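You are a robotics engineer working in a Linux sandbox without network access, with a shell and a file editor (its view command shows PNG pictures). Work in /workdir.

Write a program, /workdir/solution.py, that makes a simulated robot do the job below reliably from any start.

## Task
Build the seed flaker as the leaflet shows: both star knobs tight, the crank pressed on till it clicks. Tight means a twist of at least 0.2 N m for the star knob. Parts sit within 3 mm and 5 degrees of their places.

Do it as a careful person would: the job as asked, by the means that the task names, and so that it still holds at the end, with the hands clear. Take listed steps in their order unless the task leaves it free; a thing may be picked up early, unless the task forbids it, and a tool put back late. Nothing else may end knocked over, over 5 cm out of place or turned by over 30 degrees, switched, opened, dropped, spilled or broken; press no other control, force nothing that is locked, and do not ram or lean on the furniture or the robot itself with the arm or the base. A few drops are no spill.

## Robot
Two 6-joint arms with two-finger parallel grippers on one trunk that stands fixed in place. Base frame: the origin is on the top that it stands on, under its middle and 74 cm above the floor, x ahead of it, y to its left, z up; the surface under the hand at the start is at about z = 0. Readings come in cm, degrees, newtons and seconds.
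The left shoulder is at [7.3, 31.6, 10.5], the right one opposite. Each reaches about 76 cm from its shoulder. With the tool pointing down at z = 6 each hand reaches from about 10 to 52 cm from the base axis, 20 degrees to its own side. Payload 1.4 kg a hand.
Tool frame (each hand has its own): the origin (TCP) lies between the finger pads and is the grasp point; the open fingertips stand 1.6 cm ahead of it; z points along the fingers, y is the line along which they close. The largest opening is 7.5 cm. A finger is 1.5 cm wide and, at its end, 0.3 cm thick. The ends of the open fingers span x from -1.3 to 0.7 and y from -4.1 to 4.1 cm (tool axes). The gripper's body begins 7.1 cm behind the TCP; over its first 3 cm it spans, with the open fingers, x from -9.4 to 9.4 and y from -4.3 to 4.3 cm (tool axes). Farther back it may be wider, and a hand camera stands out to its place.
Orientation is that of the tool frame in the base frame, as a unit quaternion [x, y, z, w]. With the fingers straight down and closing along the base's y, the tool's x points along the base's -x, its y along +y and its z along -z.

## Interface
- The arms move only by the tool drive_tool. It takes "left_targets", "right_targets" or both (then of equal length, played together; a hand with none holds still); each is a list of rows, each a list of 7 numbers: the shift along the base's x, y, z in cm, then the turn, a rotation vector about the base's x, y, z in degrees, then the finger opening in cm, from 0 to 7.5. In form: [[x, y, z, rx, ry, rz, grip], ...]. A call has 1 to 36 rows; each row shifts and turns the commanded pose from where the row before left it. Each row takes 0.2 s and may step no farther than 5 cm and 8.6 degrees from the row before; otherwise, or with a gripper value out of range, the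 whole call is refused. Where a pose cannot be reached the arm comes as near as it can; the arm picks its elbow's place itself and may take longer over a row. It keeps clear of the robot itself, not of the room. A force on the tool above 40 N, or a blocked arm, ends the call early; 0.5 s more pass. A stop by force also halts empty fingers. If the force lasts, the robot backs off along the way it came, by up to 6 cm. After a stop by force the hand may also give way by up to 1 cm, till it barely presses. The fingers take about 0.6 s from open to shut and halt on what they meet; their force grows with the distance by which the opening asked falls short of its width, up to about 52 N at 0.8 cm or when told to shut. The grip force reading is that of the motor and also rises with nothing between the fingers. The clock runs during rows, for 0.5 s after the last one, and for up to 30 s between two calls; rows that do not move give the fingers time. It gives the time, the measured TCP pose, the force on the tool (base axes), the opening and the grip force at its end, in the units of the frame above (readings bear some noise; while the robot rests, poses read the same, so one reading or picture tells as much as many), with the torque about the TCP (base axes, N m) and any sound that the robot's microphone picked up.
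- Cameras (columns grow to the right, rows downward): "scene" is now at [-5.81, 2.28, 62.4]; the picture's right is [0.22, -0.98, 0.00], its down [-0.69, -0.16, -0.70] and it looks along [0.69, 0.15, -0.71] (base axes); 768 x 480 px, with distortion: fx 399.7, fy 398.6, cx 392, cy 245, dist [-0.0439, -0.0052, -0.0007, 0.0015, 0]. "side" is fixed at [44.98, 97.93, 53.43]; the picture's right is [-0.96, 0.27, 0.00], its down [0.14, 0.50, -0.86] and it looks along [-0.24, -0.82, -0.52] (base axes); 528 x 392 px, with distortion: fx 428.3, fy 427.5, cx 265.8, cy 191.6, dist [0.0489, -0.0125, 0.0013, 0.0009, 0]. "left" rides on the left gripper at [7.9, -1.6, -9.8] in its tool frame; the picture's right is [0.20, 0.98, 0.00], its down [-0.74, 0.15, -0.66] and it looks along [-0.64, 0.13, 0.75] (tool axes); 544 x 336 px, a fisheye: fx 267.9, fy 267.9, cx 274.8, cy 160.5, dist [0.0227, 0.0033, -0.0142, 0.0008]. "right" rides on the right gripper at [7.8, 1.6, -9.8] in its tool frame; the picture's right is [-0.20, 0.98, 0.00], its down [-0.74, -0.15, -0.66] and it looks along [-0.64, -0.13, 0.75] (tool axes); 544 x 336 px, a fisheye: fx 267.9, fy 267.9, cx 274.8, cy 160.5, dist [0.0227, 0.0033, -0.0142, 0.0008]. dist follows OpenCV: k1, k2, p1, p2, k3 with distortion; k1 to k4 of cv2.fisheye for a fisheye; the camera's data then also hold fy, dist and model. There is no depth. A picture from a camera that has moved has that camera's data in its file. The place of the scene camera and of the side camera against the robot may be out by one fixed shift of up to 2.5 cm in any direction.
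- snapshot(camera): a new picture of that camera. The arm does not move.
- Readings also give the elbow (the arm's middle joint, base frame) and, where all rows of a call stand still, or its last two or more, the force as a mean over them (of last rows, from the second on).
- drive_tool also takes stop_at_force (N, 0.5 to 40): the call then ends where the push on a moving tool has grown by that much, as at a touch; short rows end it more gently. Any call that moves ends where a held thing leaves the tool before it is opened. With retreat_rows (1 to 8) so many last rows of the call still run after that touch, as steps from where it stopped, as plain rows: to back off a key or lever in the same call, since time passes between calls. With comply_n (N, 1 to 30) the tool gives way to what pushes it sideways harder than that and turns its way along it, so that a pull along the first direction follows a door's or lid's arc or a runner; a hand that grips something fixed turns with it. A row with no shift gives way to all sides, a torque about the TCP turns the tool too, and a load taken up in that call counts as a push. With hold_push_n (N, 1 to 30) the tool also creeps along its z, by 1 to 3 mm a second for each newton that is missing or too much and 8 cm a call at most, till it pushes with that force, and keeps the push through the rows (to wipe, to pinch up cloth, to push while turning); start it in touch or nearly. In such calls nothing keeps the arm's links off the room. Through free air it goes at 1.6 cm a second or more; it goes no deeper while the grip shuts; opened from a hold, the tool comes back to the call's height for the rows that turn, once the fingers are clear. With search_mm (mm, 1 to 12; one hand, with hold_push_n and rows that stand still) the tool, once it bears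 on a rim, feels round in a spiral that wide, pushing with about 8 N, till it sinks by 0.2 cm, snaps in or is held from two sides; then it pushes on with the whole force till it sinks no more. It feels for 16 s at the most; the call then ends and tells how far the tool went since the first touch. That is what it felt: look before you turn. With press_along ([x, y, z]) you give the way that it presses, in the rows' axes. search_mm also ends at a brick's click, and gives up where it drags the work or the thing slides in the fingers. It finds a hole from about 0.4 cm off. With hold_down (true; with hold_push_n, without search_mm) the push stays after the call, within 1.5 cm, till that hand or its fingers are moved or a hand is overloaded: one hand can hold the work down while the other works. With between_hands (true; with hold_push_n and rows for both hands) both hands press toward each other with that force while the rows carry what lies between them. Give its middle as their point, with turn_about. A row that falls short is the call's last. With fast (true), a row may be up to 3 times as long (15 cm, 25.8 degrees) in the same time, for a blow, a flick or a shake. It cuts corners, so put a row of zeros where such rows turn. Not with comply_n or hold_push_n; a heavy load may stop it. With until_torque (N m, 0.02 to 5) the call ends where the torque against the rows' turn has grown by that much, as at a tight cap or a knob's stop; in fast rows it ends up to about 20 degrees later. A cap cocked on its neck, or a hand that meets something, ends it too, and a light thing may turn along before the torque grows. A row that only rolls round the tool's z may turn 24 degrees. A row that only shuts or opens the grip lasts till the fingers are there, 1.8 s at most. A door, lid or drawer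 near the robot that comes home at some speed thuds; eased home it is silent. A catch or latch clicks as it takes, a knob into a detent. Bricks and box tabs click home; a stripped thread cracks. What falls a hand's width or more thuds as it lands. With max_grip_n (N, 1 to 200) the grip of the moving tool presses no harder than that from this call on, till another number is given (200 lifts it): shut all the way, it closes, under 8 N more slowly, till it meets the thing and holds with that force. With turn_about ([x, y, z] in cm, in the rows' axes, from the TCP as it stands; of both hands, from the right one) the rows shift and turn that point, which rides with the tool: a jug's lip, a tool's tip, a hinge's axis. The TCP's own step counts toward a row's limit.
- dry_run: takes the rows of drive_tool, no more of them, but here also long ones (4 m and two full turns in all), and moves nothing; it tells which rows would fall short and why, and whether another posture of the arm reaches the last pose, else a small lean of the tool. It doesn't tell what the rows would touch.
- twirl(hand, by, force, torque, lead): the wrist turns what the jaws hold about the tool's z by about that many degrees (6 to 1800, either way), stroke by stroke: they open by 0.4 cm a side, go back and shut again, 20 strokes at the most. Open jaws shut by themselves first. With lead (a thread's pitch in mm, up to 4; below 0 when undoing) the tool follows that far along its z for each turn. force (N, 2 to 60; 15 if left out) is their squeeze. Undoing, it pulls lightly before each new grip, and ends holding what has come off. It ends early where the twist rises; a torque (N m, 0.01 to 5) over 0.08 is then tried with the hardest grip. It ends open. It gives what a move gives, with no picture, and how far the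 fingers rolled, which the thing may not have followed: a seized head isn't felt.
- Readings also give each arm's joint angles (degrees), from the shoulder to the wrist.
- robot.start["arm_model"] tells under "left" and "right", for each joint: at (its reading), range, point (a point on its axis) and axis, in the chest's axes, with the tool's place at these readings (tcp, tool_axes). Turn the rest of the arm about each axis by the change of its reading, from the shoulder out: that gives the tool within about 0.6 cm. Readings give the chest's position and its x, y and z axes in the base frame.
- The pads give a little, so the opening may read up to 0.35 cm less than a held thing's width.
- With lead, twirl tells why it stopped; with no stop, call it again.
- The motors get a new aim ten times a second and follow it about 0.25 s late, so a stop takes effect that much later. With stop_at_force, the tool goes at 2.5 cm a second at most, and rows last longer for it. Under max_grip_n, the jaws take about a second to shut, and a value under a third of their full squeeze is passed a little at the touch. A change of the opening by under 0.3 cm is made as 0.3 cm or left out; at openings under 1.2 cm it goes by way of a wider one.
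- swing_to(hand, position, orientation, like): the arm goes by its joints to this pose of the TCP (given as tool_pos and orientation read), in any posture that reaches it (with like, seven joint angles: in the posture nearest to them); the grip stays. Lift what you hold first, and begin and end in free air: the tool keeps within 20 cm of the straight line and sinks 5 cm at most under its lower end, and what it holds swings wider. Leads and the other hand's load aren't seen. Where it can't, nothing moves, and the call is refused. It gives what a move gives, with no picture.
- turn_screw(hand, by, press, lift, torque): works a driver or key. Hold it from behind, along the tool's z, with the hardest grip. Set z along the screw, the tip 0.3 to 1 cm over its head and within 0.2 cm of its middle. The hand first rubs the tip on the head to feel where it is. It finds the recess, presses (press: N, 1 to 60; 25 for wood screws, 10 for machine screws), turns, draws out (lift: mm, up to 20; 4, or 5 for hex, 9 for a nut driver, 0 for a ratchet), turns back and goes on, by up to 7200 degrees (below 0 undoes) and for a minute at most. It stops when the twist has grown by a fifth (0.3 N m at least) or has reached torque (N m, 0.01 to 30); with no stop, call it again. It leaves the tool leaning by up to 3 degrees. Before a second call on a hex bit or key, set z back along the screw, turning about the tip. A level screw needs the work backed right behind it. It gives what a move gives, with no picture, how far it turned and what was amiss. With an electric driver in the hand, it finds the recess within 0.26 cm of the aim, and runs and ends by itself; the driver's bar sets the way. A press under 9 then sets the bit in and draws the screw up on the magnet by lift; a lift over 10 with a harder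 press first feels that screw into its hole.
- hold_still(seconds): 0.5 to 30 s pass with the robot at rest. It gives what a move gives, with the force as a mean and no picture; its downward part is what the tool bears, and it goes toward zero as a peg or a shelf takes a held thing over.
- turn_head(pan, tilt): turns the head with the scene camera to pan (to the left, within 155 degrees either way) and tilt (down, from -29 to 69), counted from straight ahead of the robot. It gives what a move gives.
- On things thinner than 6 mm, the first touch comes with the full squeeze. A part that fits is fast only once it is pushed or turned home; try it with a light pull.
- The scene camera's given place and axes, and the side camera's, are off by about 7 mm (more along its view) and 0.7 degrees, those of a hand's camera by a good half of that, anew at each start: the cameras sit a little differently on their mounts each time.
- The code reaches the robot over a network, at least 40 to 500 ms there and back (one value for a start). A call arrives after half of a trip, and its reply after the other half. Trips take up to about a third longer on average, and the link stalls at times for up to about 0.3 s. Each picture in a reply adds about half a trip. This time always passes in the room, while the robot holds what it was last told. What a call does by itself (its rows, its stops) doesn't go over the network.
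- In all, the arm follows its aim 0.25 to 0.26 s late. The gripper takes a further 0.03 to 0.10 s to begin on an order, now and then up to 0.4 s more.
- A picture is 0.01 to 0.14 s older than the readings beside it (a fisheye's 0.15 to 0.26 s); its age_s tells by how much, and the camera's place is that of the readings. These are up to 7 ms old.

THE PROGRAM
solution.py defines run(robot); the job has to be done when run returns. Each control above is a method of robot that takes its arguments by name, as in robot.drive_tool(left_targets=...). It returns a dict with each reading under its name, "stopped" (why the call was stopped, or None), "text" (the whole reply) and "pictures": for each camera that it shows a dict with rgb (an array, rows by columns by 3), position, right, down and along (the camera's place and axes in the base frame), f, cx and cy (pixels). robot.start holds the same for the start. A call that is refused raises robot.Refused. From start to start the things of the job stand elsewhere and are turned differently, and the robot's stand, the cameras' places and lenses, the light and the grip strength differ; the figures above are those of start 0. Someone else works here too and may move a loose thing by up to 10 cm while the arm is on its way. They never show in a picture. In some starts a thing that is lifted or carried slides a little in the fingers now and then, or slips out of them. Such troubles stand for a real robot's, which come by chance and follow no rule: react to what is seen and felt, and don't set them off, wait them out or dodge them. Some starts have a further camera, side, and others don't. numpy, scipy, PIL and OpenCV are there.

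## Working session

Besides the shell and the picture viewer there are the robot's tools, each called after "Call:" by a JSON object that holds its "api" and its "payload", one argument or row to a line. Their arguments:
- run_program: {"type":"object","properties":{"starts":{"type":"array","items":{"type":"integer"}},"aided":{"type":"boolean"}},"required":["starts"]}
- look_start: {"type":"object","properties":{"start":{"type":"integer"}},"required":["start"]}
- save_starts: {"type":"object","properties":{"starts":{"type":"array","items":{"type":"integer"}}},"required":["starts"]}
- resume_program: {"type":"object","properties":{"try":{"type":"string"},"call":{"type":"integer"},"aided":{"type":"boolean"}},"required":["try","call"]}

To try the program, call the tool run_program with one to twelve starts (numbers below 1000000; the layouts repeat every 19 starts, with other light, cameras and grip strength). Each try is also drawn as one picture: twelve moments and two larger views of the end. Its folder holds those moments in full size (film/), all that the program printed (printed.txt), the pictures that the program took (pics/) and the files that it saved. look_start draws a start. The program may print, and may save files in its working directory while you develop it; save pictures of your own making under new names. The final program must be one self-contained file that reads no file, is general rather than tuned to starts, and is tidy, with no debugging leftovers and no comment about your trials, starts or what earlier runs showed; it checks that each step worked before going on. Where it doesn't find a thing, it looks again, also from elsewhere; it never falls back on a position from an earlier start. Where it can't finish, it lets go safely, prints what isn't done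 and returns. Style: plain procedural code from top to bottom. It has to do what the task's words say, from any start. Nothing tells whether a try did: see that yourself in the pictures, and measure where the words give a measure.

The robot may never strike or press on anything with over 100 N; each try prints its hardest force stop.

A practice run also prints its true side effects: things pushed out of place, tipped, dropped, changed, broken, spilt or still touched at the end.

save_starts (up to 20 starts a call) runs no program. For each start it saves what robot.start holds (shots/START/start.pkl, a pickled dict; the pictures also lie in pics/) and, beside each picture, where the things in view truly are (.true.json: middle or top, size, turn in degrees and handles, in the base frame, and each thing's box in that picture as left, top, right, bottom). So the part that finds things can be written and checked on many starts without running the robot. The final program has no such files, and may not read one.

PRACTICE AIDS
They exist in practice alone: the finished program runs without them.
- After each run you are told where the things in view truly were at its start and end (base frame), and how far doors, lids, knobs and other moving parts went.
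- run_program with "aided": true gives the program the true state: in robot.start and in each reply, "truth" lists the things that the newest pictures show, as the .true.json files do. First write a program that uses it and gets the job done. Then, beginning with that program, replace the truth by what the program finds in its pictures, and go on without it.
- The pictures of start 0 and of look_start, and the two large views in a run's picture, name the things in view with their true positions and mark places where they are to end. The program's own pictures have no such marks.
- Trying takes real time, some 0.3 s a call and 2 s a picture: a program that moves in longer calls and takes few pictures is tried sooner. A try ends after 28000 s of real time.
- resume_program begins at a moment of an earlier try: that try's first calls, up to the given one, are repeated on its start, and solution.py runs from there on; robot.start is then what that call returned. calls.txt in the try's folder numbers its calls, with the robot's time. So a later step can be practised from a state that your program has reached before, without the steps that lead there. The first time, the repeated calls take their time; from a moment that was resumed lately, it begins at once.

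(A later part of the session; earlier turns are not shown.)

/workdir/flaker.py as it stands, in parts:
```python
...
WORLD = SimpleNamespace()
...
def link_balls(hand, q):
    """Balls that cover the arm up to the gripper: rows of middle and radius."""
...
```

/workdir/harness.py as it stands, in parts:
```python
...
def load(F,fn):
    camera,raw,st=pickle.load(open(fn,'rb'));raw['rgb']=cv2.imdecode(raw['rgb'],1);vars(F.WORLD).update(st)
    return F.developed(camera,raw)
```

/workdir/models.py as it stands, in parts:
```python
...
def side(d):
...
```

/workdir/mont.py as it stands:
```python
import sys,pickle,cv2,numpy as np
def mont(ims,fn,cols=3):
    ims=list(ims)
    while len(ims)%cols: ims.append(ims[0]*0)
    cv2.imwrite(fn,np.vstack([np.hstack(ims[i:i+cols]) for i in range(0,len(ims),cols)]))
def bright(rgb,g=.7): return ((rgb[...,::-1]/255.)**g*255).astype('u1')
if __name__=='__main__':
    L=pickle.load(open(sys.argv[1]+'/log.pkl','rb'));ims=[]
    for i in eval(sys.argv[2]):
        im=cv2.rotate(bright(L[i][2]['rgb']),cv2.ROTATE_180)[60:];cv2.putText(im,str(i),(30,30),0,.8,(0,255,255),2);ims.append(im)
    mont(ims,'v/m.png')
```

```bash
cd /workdir && cat src/80_handling.py; cat harness.py mk lg dbg.py build.py
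```

```text
# ---------------------------------------------------------------------------------------- handling

def must(stopped, doing):
    if stopped:
        raise Trouble(f"the arm was stopped while {doing}: {stopped}")


def glance(hand, names):
    picture = take(hand)
    track_fingers(picture)
    return track_all(picture, names)


def move_to(hand, tool):
    """Settles the tool at a pose, by a planned way unless it is close by."""
    goal = motors_for(hand, tool)
    if joint_margin(hand, goal) < 0.3:
        raise Trouble(f"the {hand} arm can't reach")
    if sweep(hand, WORLD.arms[hand].q, goal) < 2.5:
        settle(hand, goal)
    else:
        travel(hand, goal, exact=True)


def go_straight(hand, tool, step=0.8, **options):
    """Moves the tool along a line and eases it in; tells why it stopped, or None."""
    path = [WORLD.arms[hand].q] + straight(hand, pose(hand), tool, step)
    return play(hand, path[1:-1] + [path[-1] + (path[-2] - path[-1]) * share for share in (0.5, 0.2, 0.06, 0, 0)], **options)


def pick(hand, name, grasp):
    """Closes the hand on the part."""
    arm, shape = WORLD.arms[hand], shape_of(name)
    arm.grip = min(7.5, grasp.width + grasp.spare + 1.5)
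    height = apply(pose(name), shape["points"])[:, 2].max() - (pose(name) @ grasp.T)[2, 3] + 2.8
    for _ in range(4):
        move_to(hand, at(z=height) @ pose(name) @ grasp.T)
        if not glance(hand, [name])[name]:
            WORLD.found.discard(name)
            raise Trouble(f"the {name} isn't where it was")
        error = twist_of(inv(at(z=height) @ pose(name) @ grasp.T) @ pose(hand))
        log("over", name, error)
        if norm(error / (0.4, 0.2, 0.4, 3, 3, 2)) < 1:
            break
    arm.grip = min(7.5, grasp.width + grasp.spare)
    must(go_straight(hand, pose(name) @ grasp.T), f"reaching for the {name}")
    error = twist_of(inv(pose(name) @ grasp.T) @ pose(hand))
    width = set_grip(hand, 0)
    log("at", name, error, width)
    if not grasp.width - 0.6 < width < grasp.width + 0.4:
        raise Trouble(f"the fingers didn't close well on the {name}")
    pads = pose(hand) @ at(z=1)
    hand_over(name, hand)
    loosen(name, (0.1, 0.3, 0.1, 2, 1.5, 2.5), pads)
    across = adjoint(inv(grasp.T @ at(z=1)))
    learn(name, hand, inv(grasp.T), across.T @ np.diag([0, 150, 0, 2, 0, 2.0]) @ across)
    arm.holds = name


def lift(hand, name, grasp):
    pick(hand, name, grasp)
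    must(shift(hand, 3.2 * UP), f"lifting the {name}")


def let_go(hand, name, parent, spare):
    arm = WORLD.arms[hand]
    set_grip(hand, arm.width + spare + 0.15)
    hand_over(name, parent)
    arm.holds = None
    loosen(name, (0.08, 0.08, 0.1, 1, 1, 1))
    path = straight(hand, pose(hand), retreat(pose(hand), 3.2) @ pose(hand), 0.7)
    must(play(hand, path), f"leaving the {name}")


def set_down(hand, name, spot):
    """Stands the part on the top at that pose."""
    move_to(hand, at(z=1.5) @ spot @ inv(relative(name, hand)))
    glance(hand, [name])
    move_to(hand, at(z=0.8) @ spot @ inv(relative(name, hand)))
    must(go_straight(hand, at(z=-0.4) @ spot @ inv(relative(name, hand))), f"setting down the {name}")
    log("set down", name, twist_of(inv(spot) @ pose(name)))
    rest = at(*(pose(name) @ inv(spot) @ level(spot))[:2, 3], spot[2, 3], yaw_of(pose(name) @ inv(spot))) @ frame(turn=spot[:3, :3])
    let_go(hand, name, None, 1.5)
    set_node(name, None, rest, RESTING + SLIDING * 0.25, level(rest))


def free_spots(name):
    """Poses in which the part could stand free on the top or in a tray, those between the arms first."""
    shape, rest = shape_of(name), shape_of(name)["rests"][-1]
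    radius = norm(apply(rest, shape["points"])[:, :2] - apply(rest, shape["middle"])[:2], axis=1).max()
    rim = np.array([heading(angle) for angle in CLOCK]) * (radius + 1)
    points = corners(np.arange(14, 44, 2), np.arange(-30, 50, 2), [0])
    for point in sorted(points, key=lambda point: norm(point[:2] - (22, 0))):
        floors = floor_under(np.vstack([point + rim, point + rim * 0.5]))
        if (np.ptp(floors) == 0 and all(norm(rack[:2] - point[:2]) > radius + 4.5 for rack in WORLD.racks)
                and all(distance_to(shape_of(part), apply(inv(pose(part)), [point + UP * 1.5]))[0] > radius + 2.5
                        for part in WORLD.found - {name})):
            yield [at(*point[:2], floors[0], yaw) @ rest @ frame(-shape["middle"] * (1, 1, 0))
                   for yaw in (range(0, 360, 45) if shape["period"] else [0])]


def fetch(name, goals):
    """Takes the part so that it can go to one of the goals, after changing grip on the top if need be."""
    for _ in range(3):
        twins = [part for part in sorted(WORLD.found - set(WORLD.seats)) if kind_of(part) == kind_of(name)]
        for twin in sorted(twins, key=lambda part: norm(middle_of(part) - middle_of("foot"))):
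            WORLD.nodes[name], WORLD.nodes[twin] = WORLD.nodes[twin], WORLD.nodes[name]
            for hand, grasp, i in carries(name, pose(name), goals):
                lift(hand, name, grasp)
                return hand, i
            WORLD.nodes[name], WORLD.nodes[twin] = WORLD.nodes[twin], WORLD.nodes[name]
        for spots, _ in zip(free_spots(name), range(12)):
            spots = [spot for spot in spots if any(carries(name, spot, goals))]
            way = next(carries(name, pose(name), [[spot, at(z=3) @ spot] for spot in spots]), None)
            if way:
                lift(way[0], name, way[1])
                set_down(way[0], name, spots[way[2]])
                break
        else:
            break
    raise Trouble(f"no hand can bring the {name} to its place")


def watch(hand, name, seat, aside):
    """Moves the other hand to where its camera sees the held part and its place."""
    spot, observer = PLACES[name], other(hand)
    hold, shape = inv(relative(name, hand)), shape_of(name)
    stages = [motors_for(hand, outward(name, out) @ seat_pose(name, seat) @ hold) for out in (spot.short, spot.entry + 1.5)]
    mouth = apply(outward(name, spot.entry) @ seat_pose(name, seat), spot.feelers)
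    groups = []
    for part in [name] + spot.holders:
        points = apply(pose(part), shape_of(part)["edges"][:, :3])
        groups.append(points[np.argsort(norm(points[:, None] - mouth, axis=2).min(1))[:80:2]])
    _, bodies, balls = robot_screens(observer)
    covers = bodies + part_screens(), balls
    q = viewpoint(observer, groups, surroundings(observer, other_at=[WORLD.arms[hand].q] + [q for q in stages if q is not None]),
                  aside, (22, 37), covers, 200)
    if q is not None and norm(q - WORLD.arms[observer].q) > 1:
        WORLD.arms[observer].grip = 7.5
        travel(observer, q)
    aside.append(pose(observer + " eye")[:3, 3])


def site_parts(name):
    return {"foot", *PLACES[name].holders, name} | ({"side 1", "side 2", "top"} & set(WORLD.seats))


def entry_stroke(hand, name, seat):
    """The motor angles at which the held part just meets its place, and the turn of one joint per cm of going in."""
    spot = PLACES[name]
    target = outward(name, spot.entry) @ seat_pose(name, seat)
    q = motors_for(hand, target @ inv(relative(name, hand)))
    if q is None:
        raise Trouble(f"the {hand} arm can't reach")
    _, points, axes = chain(WORLD.arms[hand], q + WORLD.arms[hand].errors[:6])
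    speeds = np.cross(axes, apply(target, spot.feelers.mean(0)) - points)[:4] * RAD
    inward = speeds @ outward(name, -1)[:3, 3]
    joint = np.argmax(np.abs(inward) / norm(speeds, axis=1) + 0.1 * np.abs(inward))
    return q, np.eye(6)[joint] / inward[joint]


def offsets(hand, name, seat, q):
    """How far the feelers would be out of the seat at these motor angles, and how far aside."""
    spot, back = PLACES[name], inv(pose("foot"))
    errors = (apply(back @ true_tool(hand, q) @ relative(name, hand), spot.feelers)
              - apply(back @ seat_pose(name, seat), spot.feelers))
    out = errors @ spot.way
    return out.mean(), errors - out[:, None] * spot.way


def line_up(hand, name, seat):
    """Settles just before the place until one stroke would take the part in; gives that stroke.

    The joints that pitch and those that swing settle anew only while their share of the error is too large.
    """
    spot, arm, moving = PLACES[name], WORLD.arms[hand], np.ones(6)
    for attempt in range(9):
        q, stroke = entry_stroke(hand, name, seat)
        settle(hand, q - stroke * spot.hover, moving=moving)
        if attempt == 0:
            for camera in HANDS:
                log(glance(camera, site_parts(name)))
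            q, stroke = entry_stroke(hand, name, seat)
        out = offsets(hand, name, seat, arm.q)[0] - spot.entry
        entry = arm.q + stroke * out
        errors = [np.abs(offsets(hand, name, seat, np.where(group, entry, q))[1]).max() for group in (1, PITCH, 1 - PITCH)]
        log("line", name, "%.2f" % out, offsets(hand, name, seat, entry)[1].mean(0) * 10, np.multiply(errors, 10), moving)
        limit = spot.slack * (0.9 + 0.08 * attempt)
        if errors[0] < limit:
            break
        bad = np.array(errors[1:]) >= min(0.75 * limit, max(errors[1:]))
        moving = np.where(PITCH, bad[0] or out < 0.08, bad[1])
    return stroke * (out + 0.7)


def put(hand, name, seat):
    """Puts the held part into its seat and lets go."""
    spot, arm, aside = PLACES[name], WORLD.arms[hand], []
    move_to(hand, outward(name, spot.entry + 1.5) @ seat_pose(name, seat) @ inv(relative(name, hand)))
    log(glance(hand, site_parts(name)))
    for attempt in range(6):
        watch(hand, name, seat, aside)
        log(glance(other(hand), site_parts(name)))
        if attempt == 0:
            watch(hand, name, seat, aside)
        stroke = line_up(hand, name, seat)
        start = arm.planned.copy()
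        must(play(hand, [start + stroke * share for share in (0.2, 0.4, 0.6, 0.8, 1, 1)]), f"putting in the {name}")
        out, across = offsets(hand, name, seat, arm.q)
        log("entered", name, "%.2f" % (spot.entry - out), across.mean(0) * 10, np.sqrt(np.diag(doubt(name, spot.holders[0]))) * 10)
        if spot.entry - out > 0.3:
            break
        log(glance(other(hand), site_parts(name)))
        must(shift(hand, outward(name, 1.2)[:3, 3]), f"lifting the {name}")
        loosen(name, (0.04, 0.04, 0.04, 0.5, 0.5, 0.5))
    else:
        raise Trouble(f"the {name} doesn't go in")
    goal = outward(name, spot.short or -0.4) @ seat_pose(name, seat) @ inv(relative(name, hand))
    must(go_straight(hand, goal, 0.5), f"putting in the {name}")
    out, across = offsets(hand, name, seat, arm.q)
    log("home", name, "%.2f" % out, across.mean(0) * 10)
    let_go(hand, name, "foot", spot.spare)
    set_node(name, "foot", inv(pose("foot")) @ seat_pose(name, seat), (0.05, 0.05, 0.03, 0.3, 0.3, 0.5))
    WORLD.seats[name] = seat
    loosen("foot", SLIDING * 0.03)
    for camera in HANDS:
        log(glance(camera, site_parts(name)))
    log("seated", name, twist_of(inv(seat) @ relative(name, "foot")))


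def site_pose():
    """Where the foot is to stand: near the right tray, and well within the reach of the left arm."""
    base = WORLD.arms["left"].points[0] * (1, 1, 0)
    for angle in range(-40, 20):
        site = at(*(base + 28 * heading(angle)), angle - 54)
        if not floor_under(apply(site, corners(np.linspace(-10.5, 10.5, 8), np.linspace(-9, 9, 8), [0]))).any():
            return site
    raise Trouble("there is no room between the trays")


def slides(site):
    """The ways in which the left hand can slide the foot towards the site, by way of the middle of the gap."""
    now = at(*pose("foot")[:2, 3], 0, yaw_of(pose("foot")))
    lane = corners([site[0, 3]], np.arange(-10, 60.0), [0])
    left, right = WORLD.trays
    lane = lane[(floor_under(lane) == 0) & (lane[:, 1] < left.T[1, 3]) & (lane[:, 1] > right.T[1, 3])].mean(0)
    miss, around = wrapped(yaw_of(site) - yaw_of(now)), surroundings("left", ["foot"], [])
    for short in range(0, 180, 30):
        for turn, grasp in product((miss, miss - 360 * np.sign(miss)), GRASPS["foot"]):
            turn -= np.sign(turn) * short
            stops = [at(*lane, yaw_of(now) + turn * share) for share in np.linspace(0, 1, 5)] if abs(turn) > 15 else []
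            stops = [now] + stops + ([] if short else [site])
            qs = [motors_for("left", stop @ grasp.T) for stop in stops]
            if (all(joint_margin("left", q) > 8 and clearance("left", q, around, 7.5) > 0.8 for q in qs)
                    and np.abs(np.diff(qs, axis=0)).max() < 100):
                yield grasp, stops[1:]


def slide_foot():
    """The foot is too heavy to carry: the fingers hold it by its slots, take off some weight and slide it."""
    site = site_pose()
    for _ in range(4):
        if norm(twist_of(inv(site) @ pose("foot")) / (2.5, 2.5, 9, 9, 9, 8)) < 1:
            WORLD.seats["foot"] = at()
            return
        grasp, stops = next(slides(site), (None, None))
        if grasp is None:
            break
        pick("left", "foot", grasp)
        tools = [at(z=1.6) @ stop @ inv(relative("foot", "left")) for stop in [pose("foot")] + stops]
        for _ in range(3):
            path = [q for A, B in zip(tools, tools[1:]) for q in straight("left", A, B, 1.2)]
            must(play("left", path + path[-1:]), "sliding the foot")
            log("slid", twist_of(inv(stops[-1]) @ pose("foot")))
            miss = (stops[-1] - pose("foot"))[:3, 3] * (1, 1, 0)
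            if norm(miss) < 1.2:
                break
            tools = [tools[-1], frame(miss * min(0.8, 2 / norm(miss))) @ tools[-1]]
        for _ in range(2):
            must(play("left", [WORLD.arms["left"].q] * 2), "sliding the foot")
        let_go("left", "foot", None, 1.0)
        set_node("foot", None, at(*pose("foot")[:2, 3], 0, yaw_of(pose("foot"))), RESTING + SLIDING * 0.3)
        log(glance("left", ["foot"]))
    raise Trouble("the foot can't be brought into reach")


def fit(name):
    hand, i = fetch(name, seat_goals(name))
    put(hand, name, PLACES[name].seats[i])
"""Development wrapper: logs calls and pictures, keeps checkpoints."""
import sys,os,pickle,time,copy
sys.path.insert(0,'/workdir')
import numpy as np, cv2
np.set_printoptions(precision=2,suppress=True,linewidth=170)
class Spy:
    def __init__(s,robot,F,n0=0):
        s.r=robot;s.start=robot.start;s.Refused=robot.Refused;s.n=n0;s.F=F;s.log=open('log.txt','w');s.t0=time.time();s.tr=0;s.rec=[]
    def __getattr__(s,k):
        def f(**a):
            t=time.time();o=getattr(s.r,k)(**a);s.n+=1;s.tr+=time.time()-t
            if k=='drive_tool':
                W=s.F.WORLD;s.rec.append((s.n,{h:(s.F.joints_for(W.arms[h],W.arms[h].aim),s.F.joints_for(W.arms[h],s.F.read_tool(o,h)),W.arms[h].holds,o[h+'_wrist_force'],o[h+'_wrist_torque']) for h in('left','right') if h+'_targets' in a},sys._getframe(3).f_code.co_name));pickle.dump(s.rec,open('rec.pkl','wb'))
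            if k=='dry_run': pass
            elif k=='snapshot':
                s.say('pic',a['camera'])
            else:
                hs=[h for h in('left','right') if h+'_targets' in a or a.get('hand')==h]
                s.say(k,{x:(len(y) if 'targets' in x else y) for x,y in a.items()},'t=%.0f'%o['time'],*[(o[h+'_tool_pos'],o[h+'_wrist_force'],o[h+'_grip_width']) for h in hs],o['stopped'] or '',
                      {x:y for x,y in o.items() if not x.startswith(('left_','right_','chest','head')) and 'allow a turn' not in x and x not in('time','stopped','text','pictures','truth')} or '')
            return o
        return f
    def say(s,*a): print(s.n,*a,file=s.log,flush=True)
def state(F): return {k:v for k,v in vars(F.WORLD).items() if k not in('robot','reply')}
def attach(robot,F,resume=None,keep=True):
    n0=0
    if resume:
        n0,st=pickle.load(open(resume,'rb'))
    spy=Spy(robot,F,n0);os.makedirs('st',exist_ok=True)
    dev=F.developed
    def developed(camera,raw):
        p=dev(camera,raw);p.n=spy.n
        if keep: pickle.dump((camera,{**raw,'rgb':cv2.imencode('.png',raw['rgb'])[1]},state(F)),open('st/%04d.pkl'%spy.n,'wb'))
        return p
    F.developed=developed
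    me=F.measure
    def measure(p,name,slip=0):
        f=me(p,name,slip)
        if f is not None and sys._getframe(1).f_code.co_name=='track':
            spy.say('   ',name,'wide' if np.ndim(slip) else '','q%.2f c%.2f s%.0f a%.0f'%(f.quality,f.colour,f.surprise,f.amount),'' if f.good else 'BAD')
        return f
    F.measure=measure
    def check(tag):
        pickle.dump((spy.n,state(F)),open('ck_%s.pkl'%tag.replace(' ','_'),'wb'));spy.say('CHECK',tag)
    spy.check=check;F.log=spy.say
    if resume:
        vars(F.WORLD).update(st,robot=spy)
    return spy
def load(F,fn):
    camera,raw,st=pickle.load(open(fn,'rb'));raw['rgb']=cv2.imdecode(raw['rgb'],1);vars(F.WORLD).update(st)
    return F.developed(camera,raw)
#!/bin/bash
# usage: mk run checkpoint 'code'  -> writes solution.py, prints the call number
cd /workdir; python3 build.py
d=$(ls -d runs/$1*|head -1)
cat > solution.py <<F
import sys;sys.path.insert(0,'/workdir')
import harness,flaker as F,dbg,time,pickle,traceback
from flaker import *
def run(robot):
    r=harness.attach(robot,F,resume='/workdir/$d/ck_$2.pkl')
    def go(*names):
        for n in names: fit(n);r.check(n)
    try:
        $3
    except Exception: print(traceback.format_exc().replace('  File "/workdir/flaker.py", ','')[-700:])
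F
python3 -c "import pickle,flaker;print('$d',pickle.load(open('$d/ck_$2.pkl','rb'))[0])"
#!/bin/bash
# usage: lg run [from] [to]
awk -v a=${2:-0} -v b=${3:-99999} '$1>=a && $1<=b' /workdir/runs/$1*/log.txt | sed "s/drive_tool {'\(.\)[a-z]*_targets': /\1/;s/np.True_/Y/g;s/np.False_/N/g" | grep -v "^[0-9]* {" | awk '/^[0-9]+     /{printf " |%s", substr($0,index($0,$2));next}{printf "\n%s",$0}END{print ""}' | sed 's/  */ /g' | cut -c1-${W:-260}
import cv2,numpy as np,json,glob,pickle
from mont import mont,bright
import flaker as F
np.set_printoptions(precision=2,suppress=True,linewidth=170)
def overlay(pic,names=None,z=1,fingers=False):
    im=cv2.resize(bright(pic.lens['rgb']),None,fx=z,fy=z,interpolation=cv2.INTER_CUBIC);C=F.pose(pic.eye)
    for n in (names or F.WORLD.found):
        e=F.edges_in_sight(pic.lens,C,F.shape_of(n),F.pose(n),F.screens(pic,n))
        if len(e)==0: continue
        uv,nn,w,_=F.projected(pic.lens,F.inv(C)@F.pose(n),e);off,cl=F.edge_offsets(pic,uv,nn,1.)
        for p,o,k in zip(uv,off,cl): cv2.circle(im,tuple(((p+.5)*z*8-4).astype(int)),2*z+2,(0,255,0) if k>.3 and abs(o)<1 else (255,0,255),-1,cv2.LINE_AA,3)
    return cv2.rotate(im,cv2.ROTATE_180) if pic.camera!='scene' else im
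def truth(s):
    T={}
    for f in glob.glob(f'/workdir/shots/{s}/pics/*.true.json'):
        for t in json.load(open(f))['things']: T[(t['name'],tuple(t['centre']))]=t
    return list(T.values())
class Fake:
    def __init__(s,n): s.start=pickle.load(open(f'/workdir/shots/{n}/start.pkl','rb'))
import glob,sys
def text(upto='99'):
    return '\n\n'.join(open(f).read().rstrip('\n')+'\n' for f in sorted(glob.glob('/workdir/src/*.py')) if f.split('/')[-1][:2]<=upto)
if __name__=='__main__':
    open('/workdir/flaker.py','w').write(text())
```

View /workdir/v/leaf2.png

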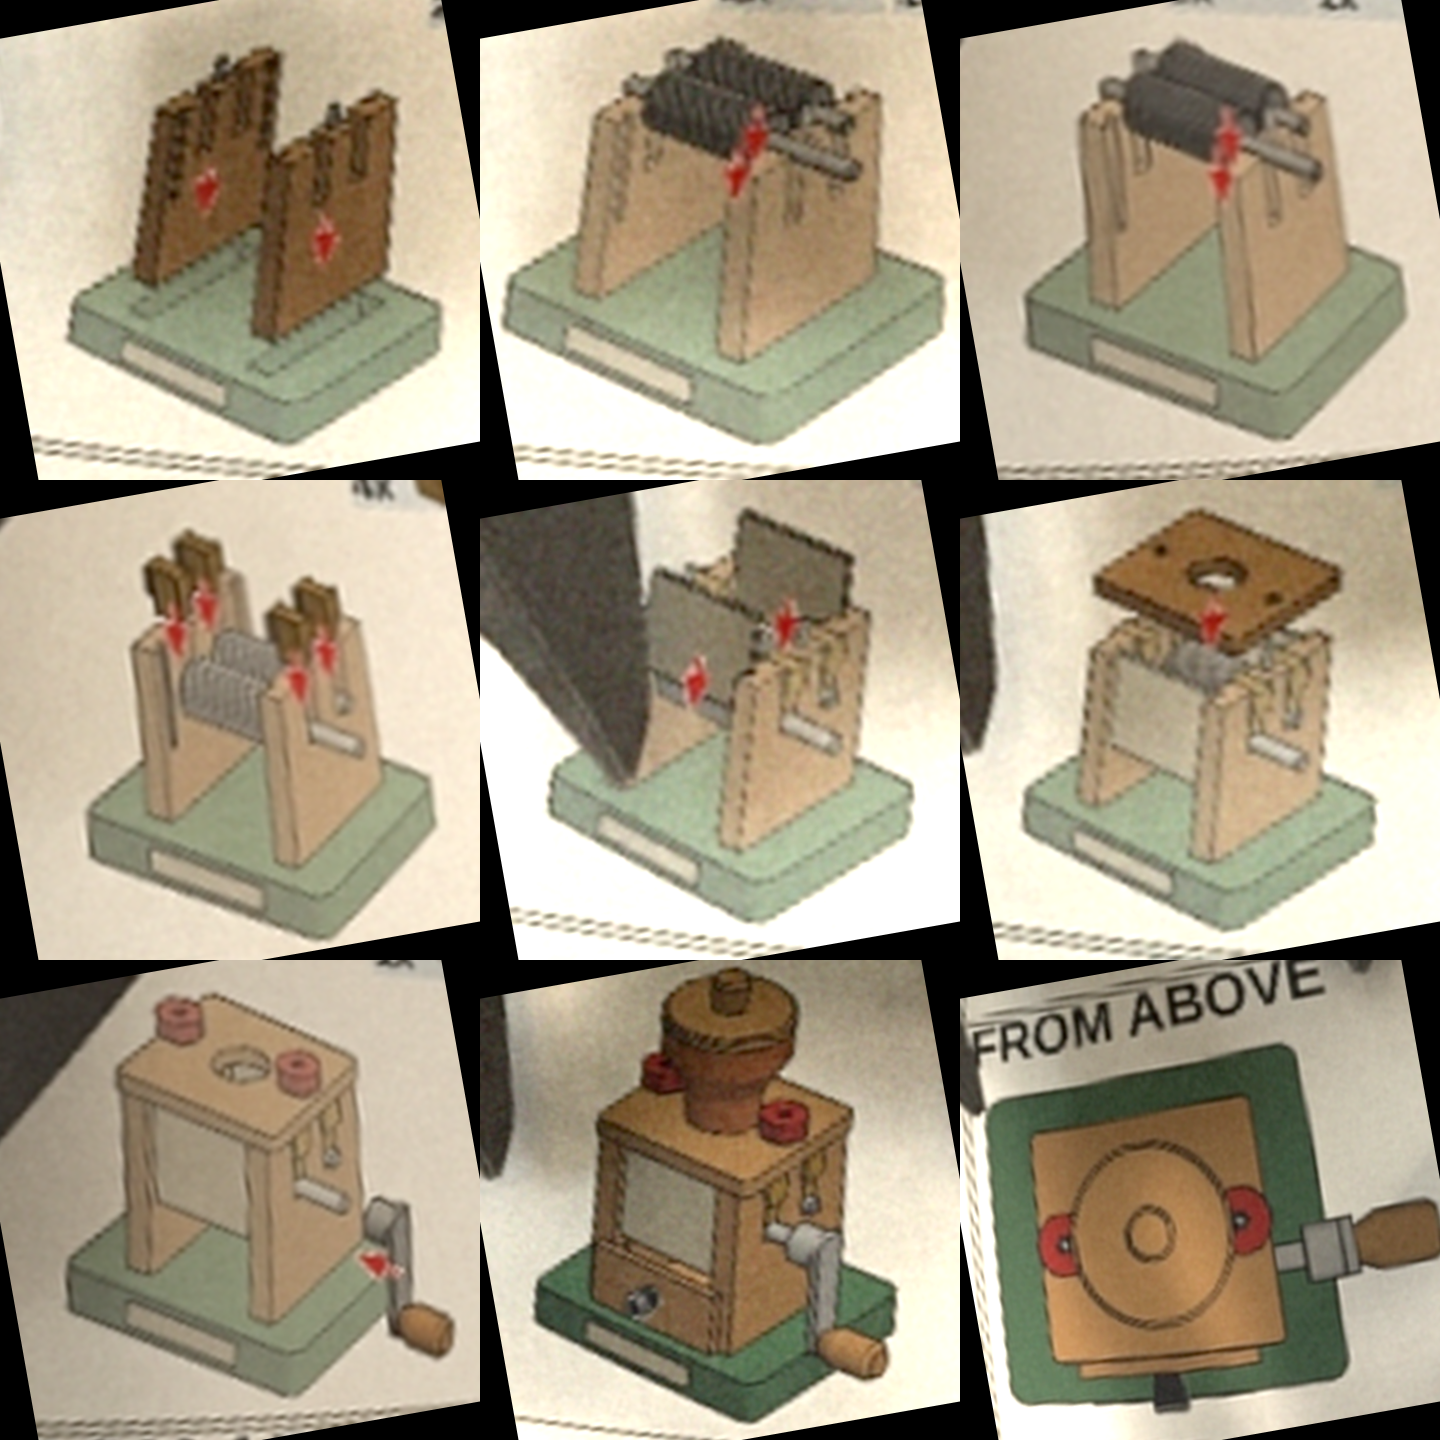

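```bash
cd /workdir && ./lg 017 221; ls runs/017_start0 runs/017_start0/film; cat runs/017_start0/printed.txt | tail -20
```

```text
221 pic right |side 2 q0.83 c0.75 s0 a36 |side 1 q0.80 c0.90 s1 a27 |block 3 q0.76 c0.80 s0 a14 
221 seated block 3 [ 0.04 -0.01 -0.01 -0.06 0.02 0.06]
221 CHECK block 3
222 l27} t=524 ([32.41, 44.85, 6.52], [0.1, -0.9, 0.2], 5.21) 
223 pic left |block 4 q0.76 c0.77 s2 a41 
223 over block 4 [-0.11 0.08 -0.1 -0.38 0.24 0.05]
224 l8} t=526 ([32.24, 44.73, 4.02], [0.1, -0.1, 1.1], 3.7) 
225 l1} t=527 ([32.25, 44.76, 3.92], [-0.5, -0.5, 2.3], 1.99) 
225 at block 4 [-0.01 -0.02 -0.14 -0.13 -0.29 0.13] 1.99
226 l5} t=529 ([31.91, 44.55, 6.87], [1.0, 0.1, -2.1], 1.99) 
227 r25} t=535 ([24.81, -36.93, 20.07], [1.4, -0.4, 1.7], 7.5) 
228 l32} t=542 ([28.09, 11.21, 17.73], [-0.7, -0.7, 1.2], 1.99) 
229 pic left |foot q0.90 c0.90 s2 a8 |side 2 q0.76 c0.94 s1 a26 |side 1 q0.83 c0.69 s1 a50 |block 4 q0.79 c0.98 s1 a34 
230 r30} t=546 ([23.52, -34.39, 32.42], [0.4, 0.6, -0.3], 7.5) stopped in row 8 (right hand): the arm was blocked (forearm on something outside); the commanded pose is now the measured one {'the right forearm leant on something, up to 36 N': '', 'hardest press
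runs/017_start0:
calls.txt
ck_block_1.pkl
ck_block_2.pkl
ck_block_3.pkl
ck_long_roller.pkl
film
film.png
log.txt
pics
printed.txt
rec.pkl
solution.py
st

runs/017_start0/film:
00_214s.png
01_250s.png
02_264s.png
03_293s.png
04_313s.png
05_350s.png
06_370s.png
07_414s.png
08_436s.png
09_490s.png
10_517s.png
11_546s.png
 4')
    ~~^^^^^^^^^^^^^^^^^^^^^^^^^^^^^^^^^^^^^^^^^^^^^^^^^^^^^^^
  File "solution.py", line 7, in go
    for n in names: fit(n);r.check(n)
                    ~~~^^^
line 1863, in fit
    put(hand, name, PLACES[name].seats[i])
    ~~~^^^^^^^^^^^^^^^^^^^^^^^^^^^^^^^^^^^
line 1776, in put
    watch(hand, name, seat, aside)
    ~~~~~^^^^^^^^^^^^^^^^^^^^^^^^^
line 1714, in watch
    travel(observer, q)
    ~~~~~~^^^^^^^^^^^^^
line 1294, in travel
    raise Trouble(f"the {hand} arm was stopped on its way: {stopped}")
flaker.Trouble: the right arm was stopped on its way: stopped in row 8 (right hand): the arm was blocked (forearm on something outside); the commanded pose is now the measured one
```

View /workdir/runs/017_start0/film/11_546s.png

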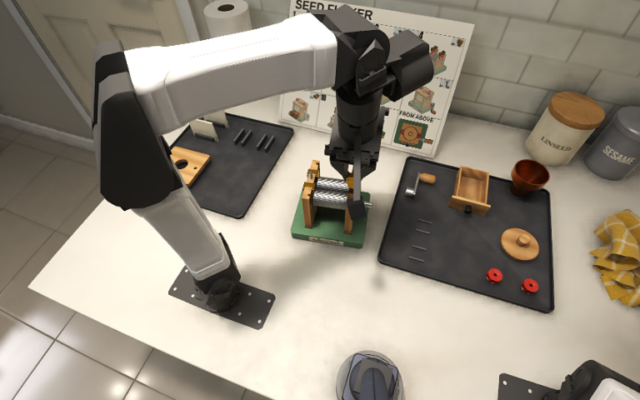

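```bash
cd /workdir && tail -3 runs/017_start0/log.txt | cut -c1-900; tail -3 runs/017_start0/calls.txt | cut -c1-600; python3 -c "
import pickle,numpy as np
np.set_printoptions(precision=1,suppress=True)
r=pickle.load(open('runs/017_start0/rec.pkl','rb'))
for x in r[-4:]: print(x)
"
```

```text
229     block 4  q0.79 c0.98 s1 a34 
229 {'foot': np.True_, 'side 2': np.True_, 'side 1': np.True_, 'block 4': np.True_}
230 drive_tool {'right_targets': 30} t=546 ([23.52, -34.39, 32.42], [0.4, 0.6, -0.3], 7.5) stopped in row 8 (right hand): the arm was blocked (forearm on something outside); the commanded pose is now the measured one {'the right forearm leant on something, up to 36 N': '', 'hardest press of base, trunk or arm so far': '35 N', 'stops so far': 1, 'stopped in row 8 (right hand)': 'the arm was blocked (forearm on something outside); the commanded pose is now the measured one'}
228 542.1 s drive_tool
229 542.2 s snapshot
230 546.2 s drive_tool
(226, {'left': (array([-28.8,  -3.8, 120. ,  42.6,  83.5, -30.6]), array([-28.3,  -3.1, 120.6,  42.5,  84.2, -30.1]), 'block 4', [1.0, 0.1, -2.1], [0.0, -0.03, 0.01])}, 'shift')
(227, {'right': (array([-22.4, -27.3, 108.9,  71.9,  88.1,   0.4]), array([-22.2, -26.8, 108.4,  72.3,  87.7,   0.1]), None, [1.4, -0.4, 1.7], [-0.01, 0.03, 0.03])}, 'travel')
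(228, {'left': (array([ 45. ,  -2.4,  95.7,  72.3, 109.3,  49.5]), array([ 45.2,  -2.4,  94.8,  73.1, 109.7,  49.7]), 'block 4', [-0.7, -0.7, 1.2], [0.05, 0.04, 0.04])}, 'settle')
(230, {'right': (array([ 55. , -35.8, 122.1,  36.5,  89.3,  -6.7]), array([-16.3, -38.1,  91.6,  74.5,  89.6,   7.6]), None, [0.4, 0.6, -0.3], [-0.04, 0.03, -0.03])}, 'travel')
```

```bash
cd /workdir && cat > t9.py <<'E'
import harness,flaker as F,numpy as np,pickle
from flaker import *
harness.load(F,'runs/017_start0/st/0229.pkl')
q=np.array([-16.3, -38.1,  91.6,  74.5,  89.6,   7.6])
print(link_balls('right',q))
print(WORLD.arms['right'].points, WORLD.arms['right'].limits)
E
python3 t9.py
cat > solution.py <<'E'
import cv2
def run(robot):
    import numpy as np
    ims=[]
    for pan,tilt in ((-60,-10),(-100,10),(-150,20),(0,-20),(70,-10),(140,20)):
        robot.turn_head(pan=pan,tilt=tilt)
        ims.append(robot.snapshot(camera='scene')['pictures']['scene']['rgb'][:,:,::-1])
    cv2.imwrite('room.jpg',np.vstack([np.hstack(ims[i:i+2]) for i in (0,2,4)]))
E
```

```text
[[  5.99 -29.99   4.42   6.  ]
 [  7.92 -30.52  10.51   6.  ]
 [  4.01 -29.45  15.72   5.  ]
 [  0.1  -28.37  20.93   4.5 ]
 [ -3.81 -27.3   26.15   5.  ]
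 [ -7.71 -26.22  31.36   6.  ]
 [ -3.8  -27.3   36.18   6.5 ]
 [  0.12 -28.38  41.     5.5 ]
 [  4.04 -29.45  45.82   5.  ]
 [  7.96 -30.53  50.65   5.  ]
 [ 17.15 -33.06  50.76   5.  ]
 [ 13.56 -32.07  46.05   4.5 ]
 [ 16.21 -32.88  43.86   4.5 ]]
[[  5.99 -29.99   6.42]
 [  7.99 -29.99  10.51]
 [  7.99 -29.99  36.92]
 [  1.99 -29.99  61.42]
 [  1.99 -29.99  68.83]
 [  1.99 -26.46  68.83]] [[-148.  173.]
 [ -88.  118.]
 [   2.  175.]
 [ -88.   88.]
 [   2.  178.]
 [-118.  118.]]
```

Call:
{"api": "run_program", "payload": {
  "starts": [0]
}}

```text
start 0: the program ran to its end; ended at 13 s after 12 calls; force stops 0; side effects: none; picture: runs/018_start0/film.png
truly, at the start (base frame, cm): flaker foot middle [40.7, 20.4, 1.3], turned 85.0 degrees; flaker side middle [44.5, 45.5, 7.0], turned -90.0 degrees; guard panel middle [42.0, 55.2, 3.4], turned -90.0 degrees; bearing block middle [33.0, 44.0, 1.9], turned -90.0 degrees; bearing block middle [27.0, 44.0, 1.9], turned -90.0 degrees; flaker side middle [44.5, 39.0, 7.0], turned 90.0 degrees; guard panel middle [47.5, 55.2, 3.4], turned -90.0 degrees; bearing block middle [33.0, 38.2, 1.9], turned -90.0 degrees; bearing block middle [27.0, 38.2, 1.9], turned -90.0 degrees; long roller middle [26.5, -4.4, 2.0], turned 0.0 degrees; short roller middle [33.2, -3.0, 2.0], turned 0.0 degrees; flaker top middle [30.5, 54.5, 1.9], turned -90.0 degrees; seed hopper middle [49.7, -21.7, 3.9], turned -171.0 degrees; hopper lid middle [34.8, -22.0, 2.1], turned -90.0 degrees; flake drawer middle [44.4, -11.0, 2.2], turned -90.0 degrees; star knob middle [26.0, -17.5, 1.2], turned -90.0 degrees
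truly, at the end (base frame, cm): flaker foot middle [40.7, 20.4, 1.3], turned 85.0 degrees; flaker side middle [44.5, 45.5, 7.0], turned -90.0 degrees; guard panel middle [42.0, 55.2, 3.4], turned -90.0 degrees; bearing block middle [33.0, 44.0, 1.9], turned -90.0 degrees; bearing block middle [27.0, 44.0, 1.9], turned -90.0 degrees; flaker side middle [44.5, 39.0, 7.0], turned 90.0 degrees; guard panel middle [47.5, 55.2, 3.4], turned -90.0 degrees; bearing block middle [33.0, 38.2, 1.9], turned -90.0 degrees; bearing block middle [27.0, 38.2, 1.9], turned -90.0 degrees; long roller middle [26.5, -4.4, 2.0], turned 0.0 degrees; short roller middle [33.2, -3.0, 2.0], turned 0.0 degrees; flaker top middle [30.5, 54.5, 1.9], turned -90.0 degrees; seed hopper middle [49.7, -21.7, 3.9], turned -171.0 degrees; hopper lid middle [34.8, -22.0, 2.1], turned -90.0 degrees; flake drawer middle [44.4, -11.0, 2.2], turned -90.0 degrees; star knob middle [26.0, -17.5, 1.2], turned -90.0 degrees
```

View /workdir/runs/018_start0/room.jpg

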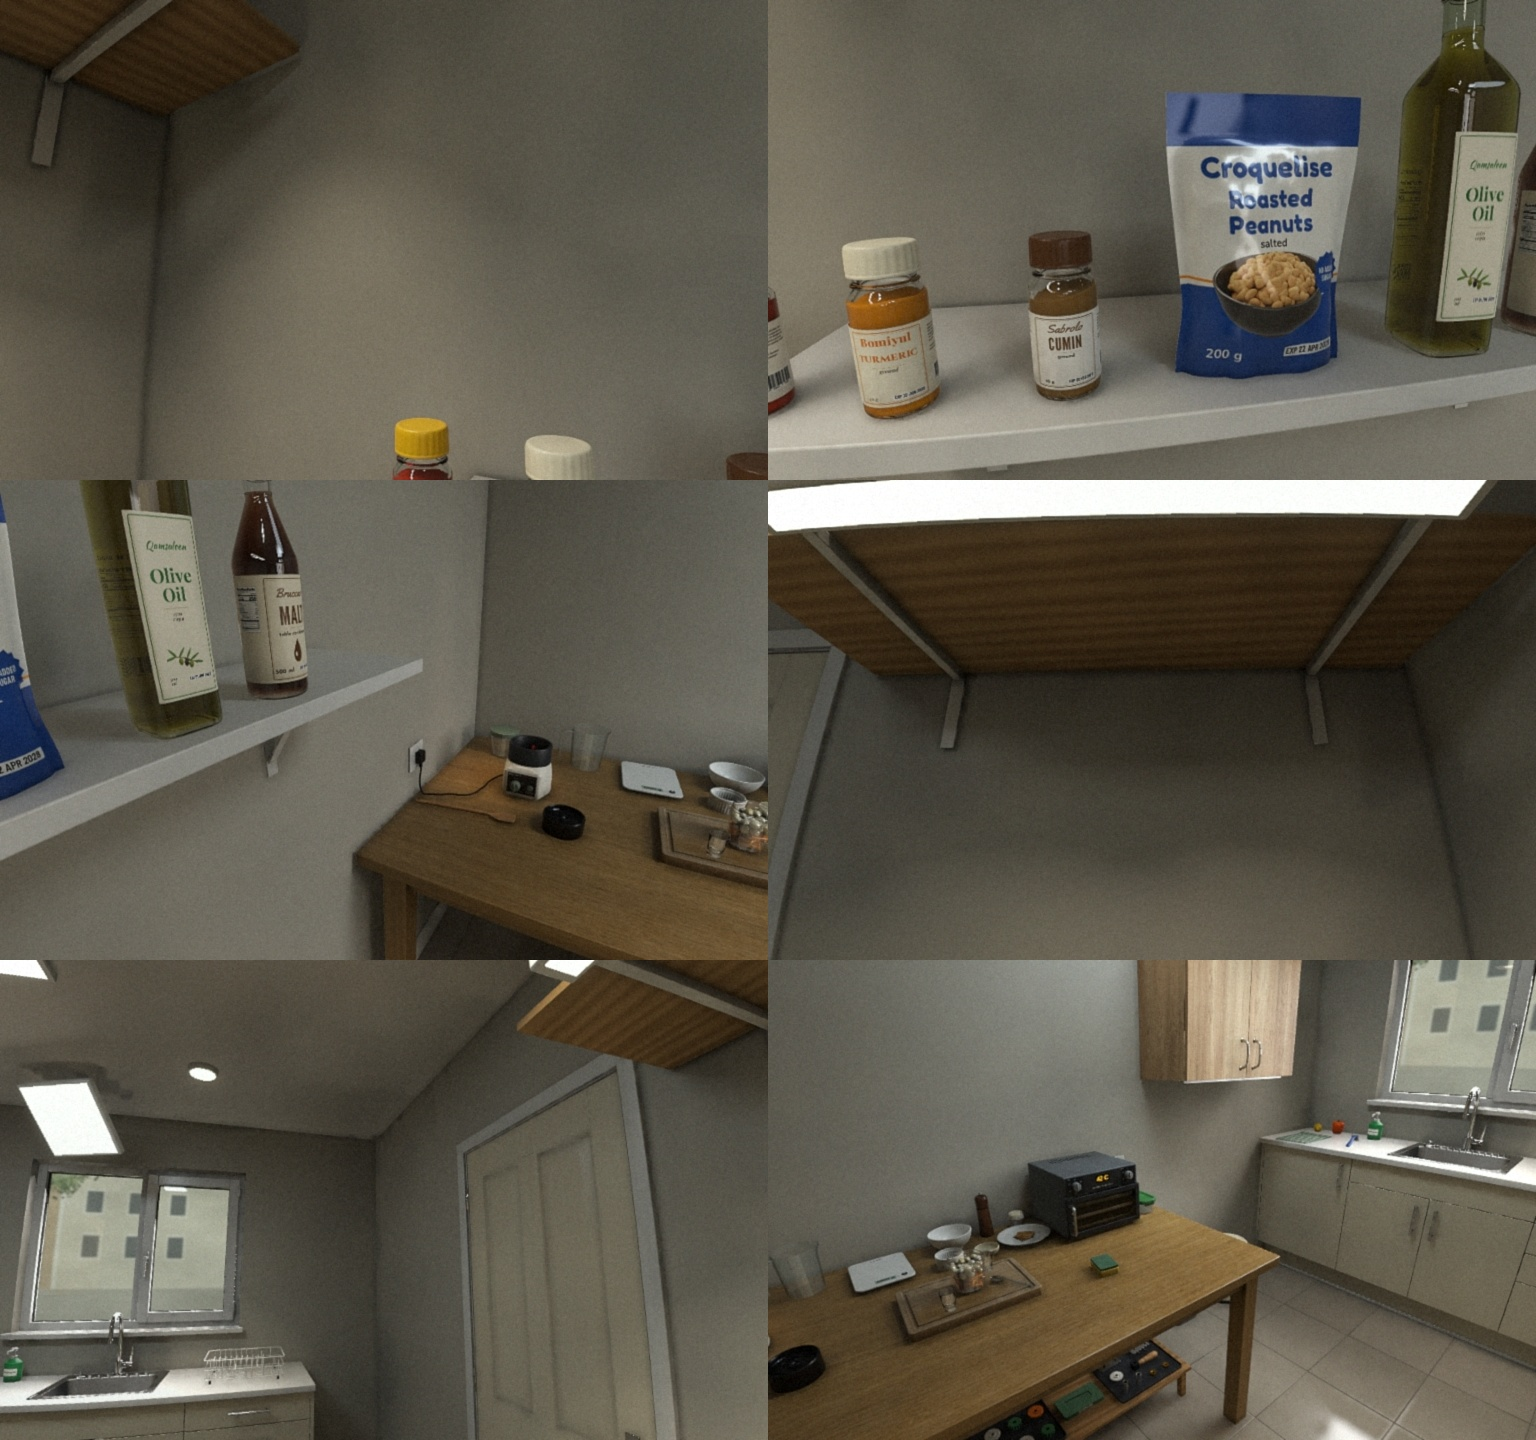

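```bash
cd /workdir && ls shots; ls shots/0/pics runs/018_start0/pics; python3 - <<'E'
import cv2,glob,numpy as np
fs=[f for s in range(19) for f in glob.glob(f'shots/{s}/pics/*side.png')]
print(fs)
ims=[cv2.imread(f) for f in fs[:6]]
ims=[cv2.resize(i,(528,392)) for i in ims]
cv2.imwrite('v/sides.jpg',np.vstack([np.hstack(ims[:3]),np.hstack(ims[3:6])]))
E
```

```text
0
1
10
11
12
13
14
15
16
17
18
2
3
4
5
6
7
8
9
runs/018_start0/pics:
000_left.json
000_left.png
000_right.json
000_right.png
000_scene.json
000_scene.png
000_side.json
000_side.png
002_scene.json
002_scene.png
004_scene.json
004_scene.png
006_scene.json
006_scene.png
008_scene.json
008_scene.png
010_scene.json
010_scene.png
012_scene.json
012_scene.png

shots/0/pics:
000_left.json
000_left.png
000_left.true.json
000_right.json
000_right.png
000_right.true.json
000_scene.json
000_scene.png
000_scene.true.json
000_side.json
000_side.png
000_side.true.json
['shots/0/pics/000_side.png', 'shots/1/pics/000_side.png', 'shots/2/pics/000_side.png', 'shots/3/pics/000_side.png', 'shots/4/pics/000_side.png', 'shots/5/pics/000_side.png', 'shots/6/pics/000_side.png', 'shots/7/pics/000_side.png', 'shots/8/pics/000_side.png', 'shots/9/pics/000_side.png', 'shots/10/pics/000_side.png', 'shots/11/pics/000_side.png', 'shots/12/pics/000_side.png', 'shots/13/pics/000_side.png', 'shots/14/pics/000_side.png', 'shots/15/pics/000_side.png', 'shots/16/pics/000_side.png', 'shots/17/pics/000_side.png', 'shots/18/pics/000_side.png']
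```

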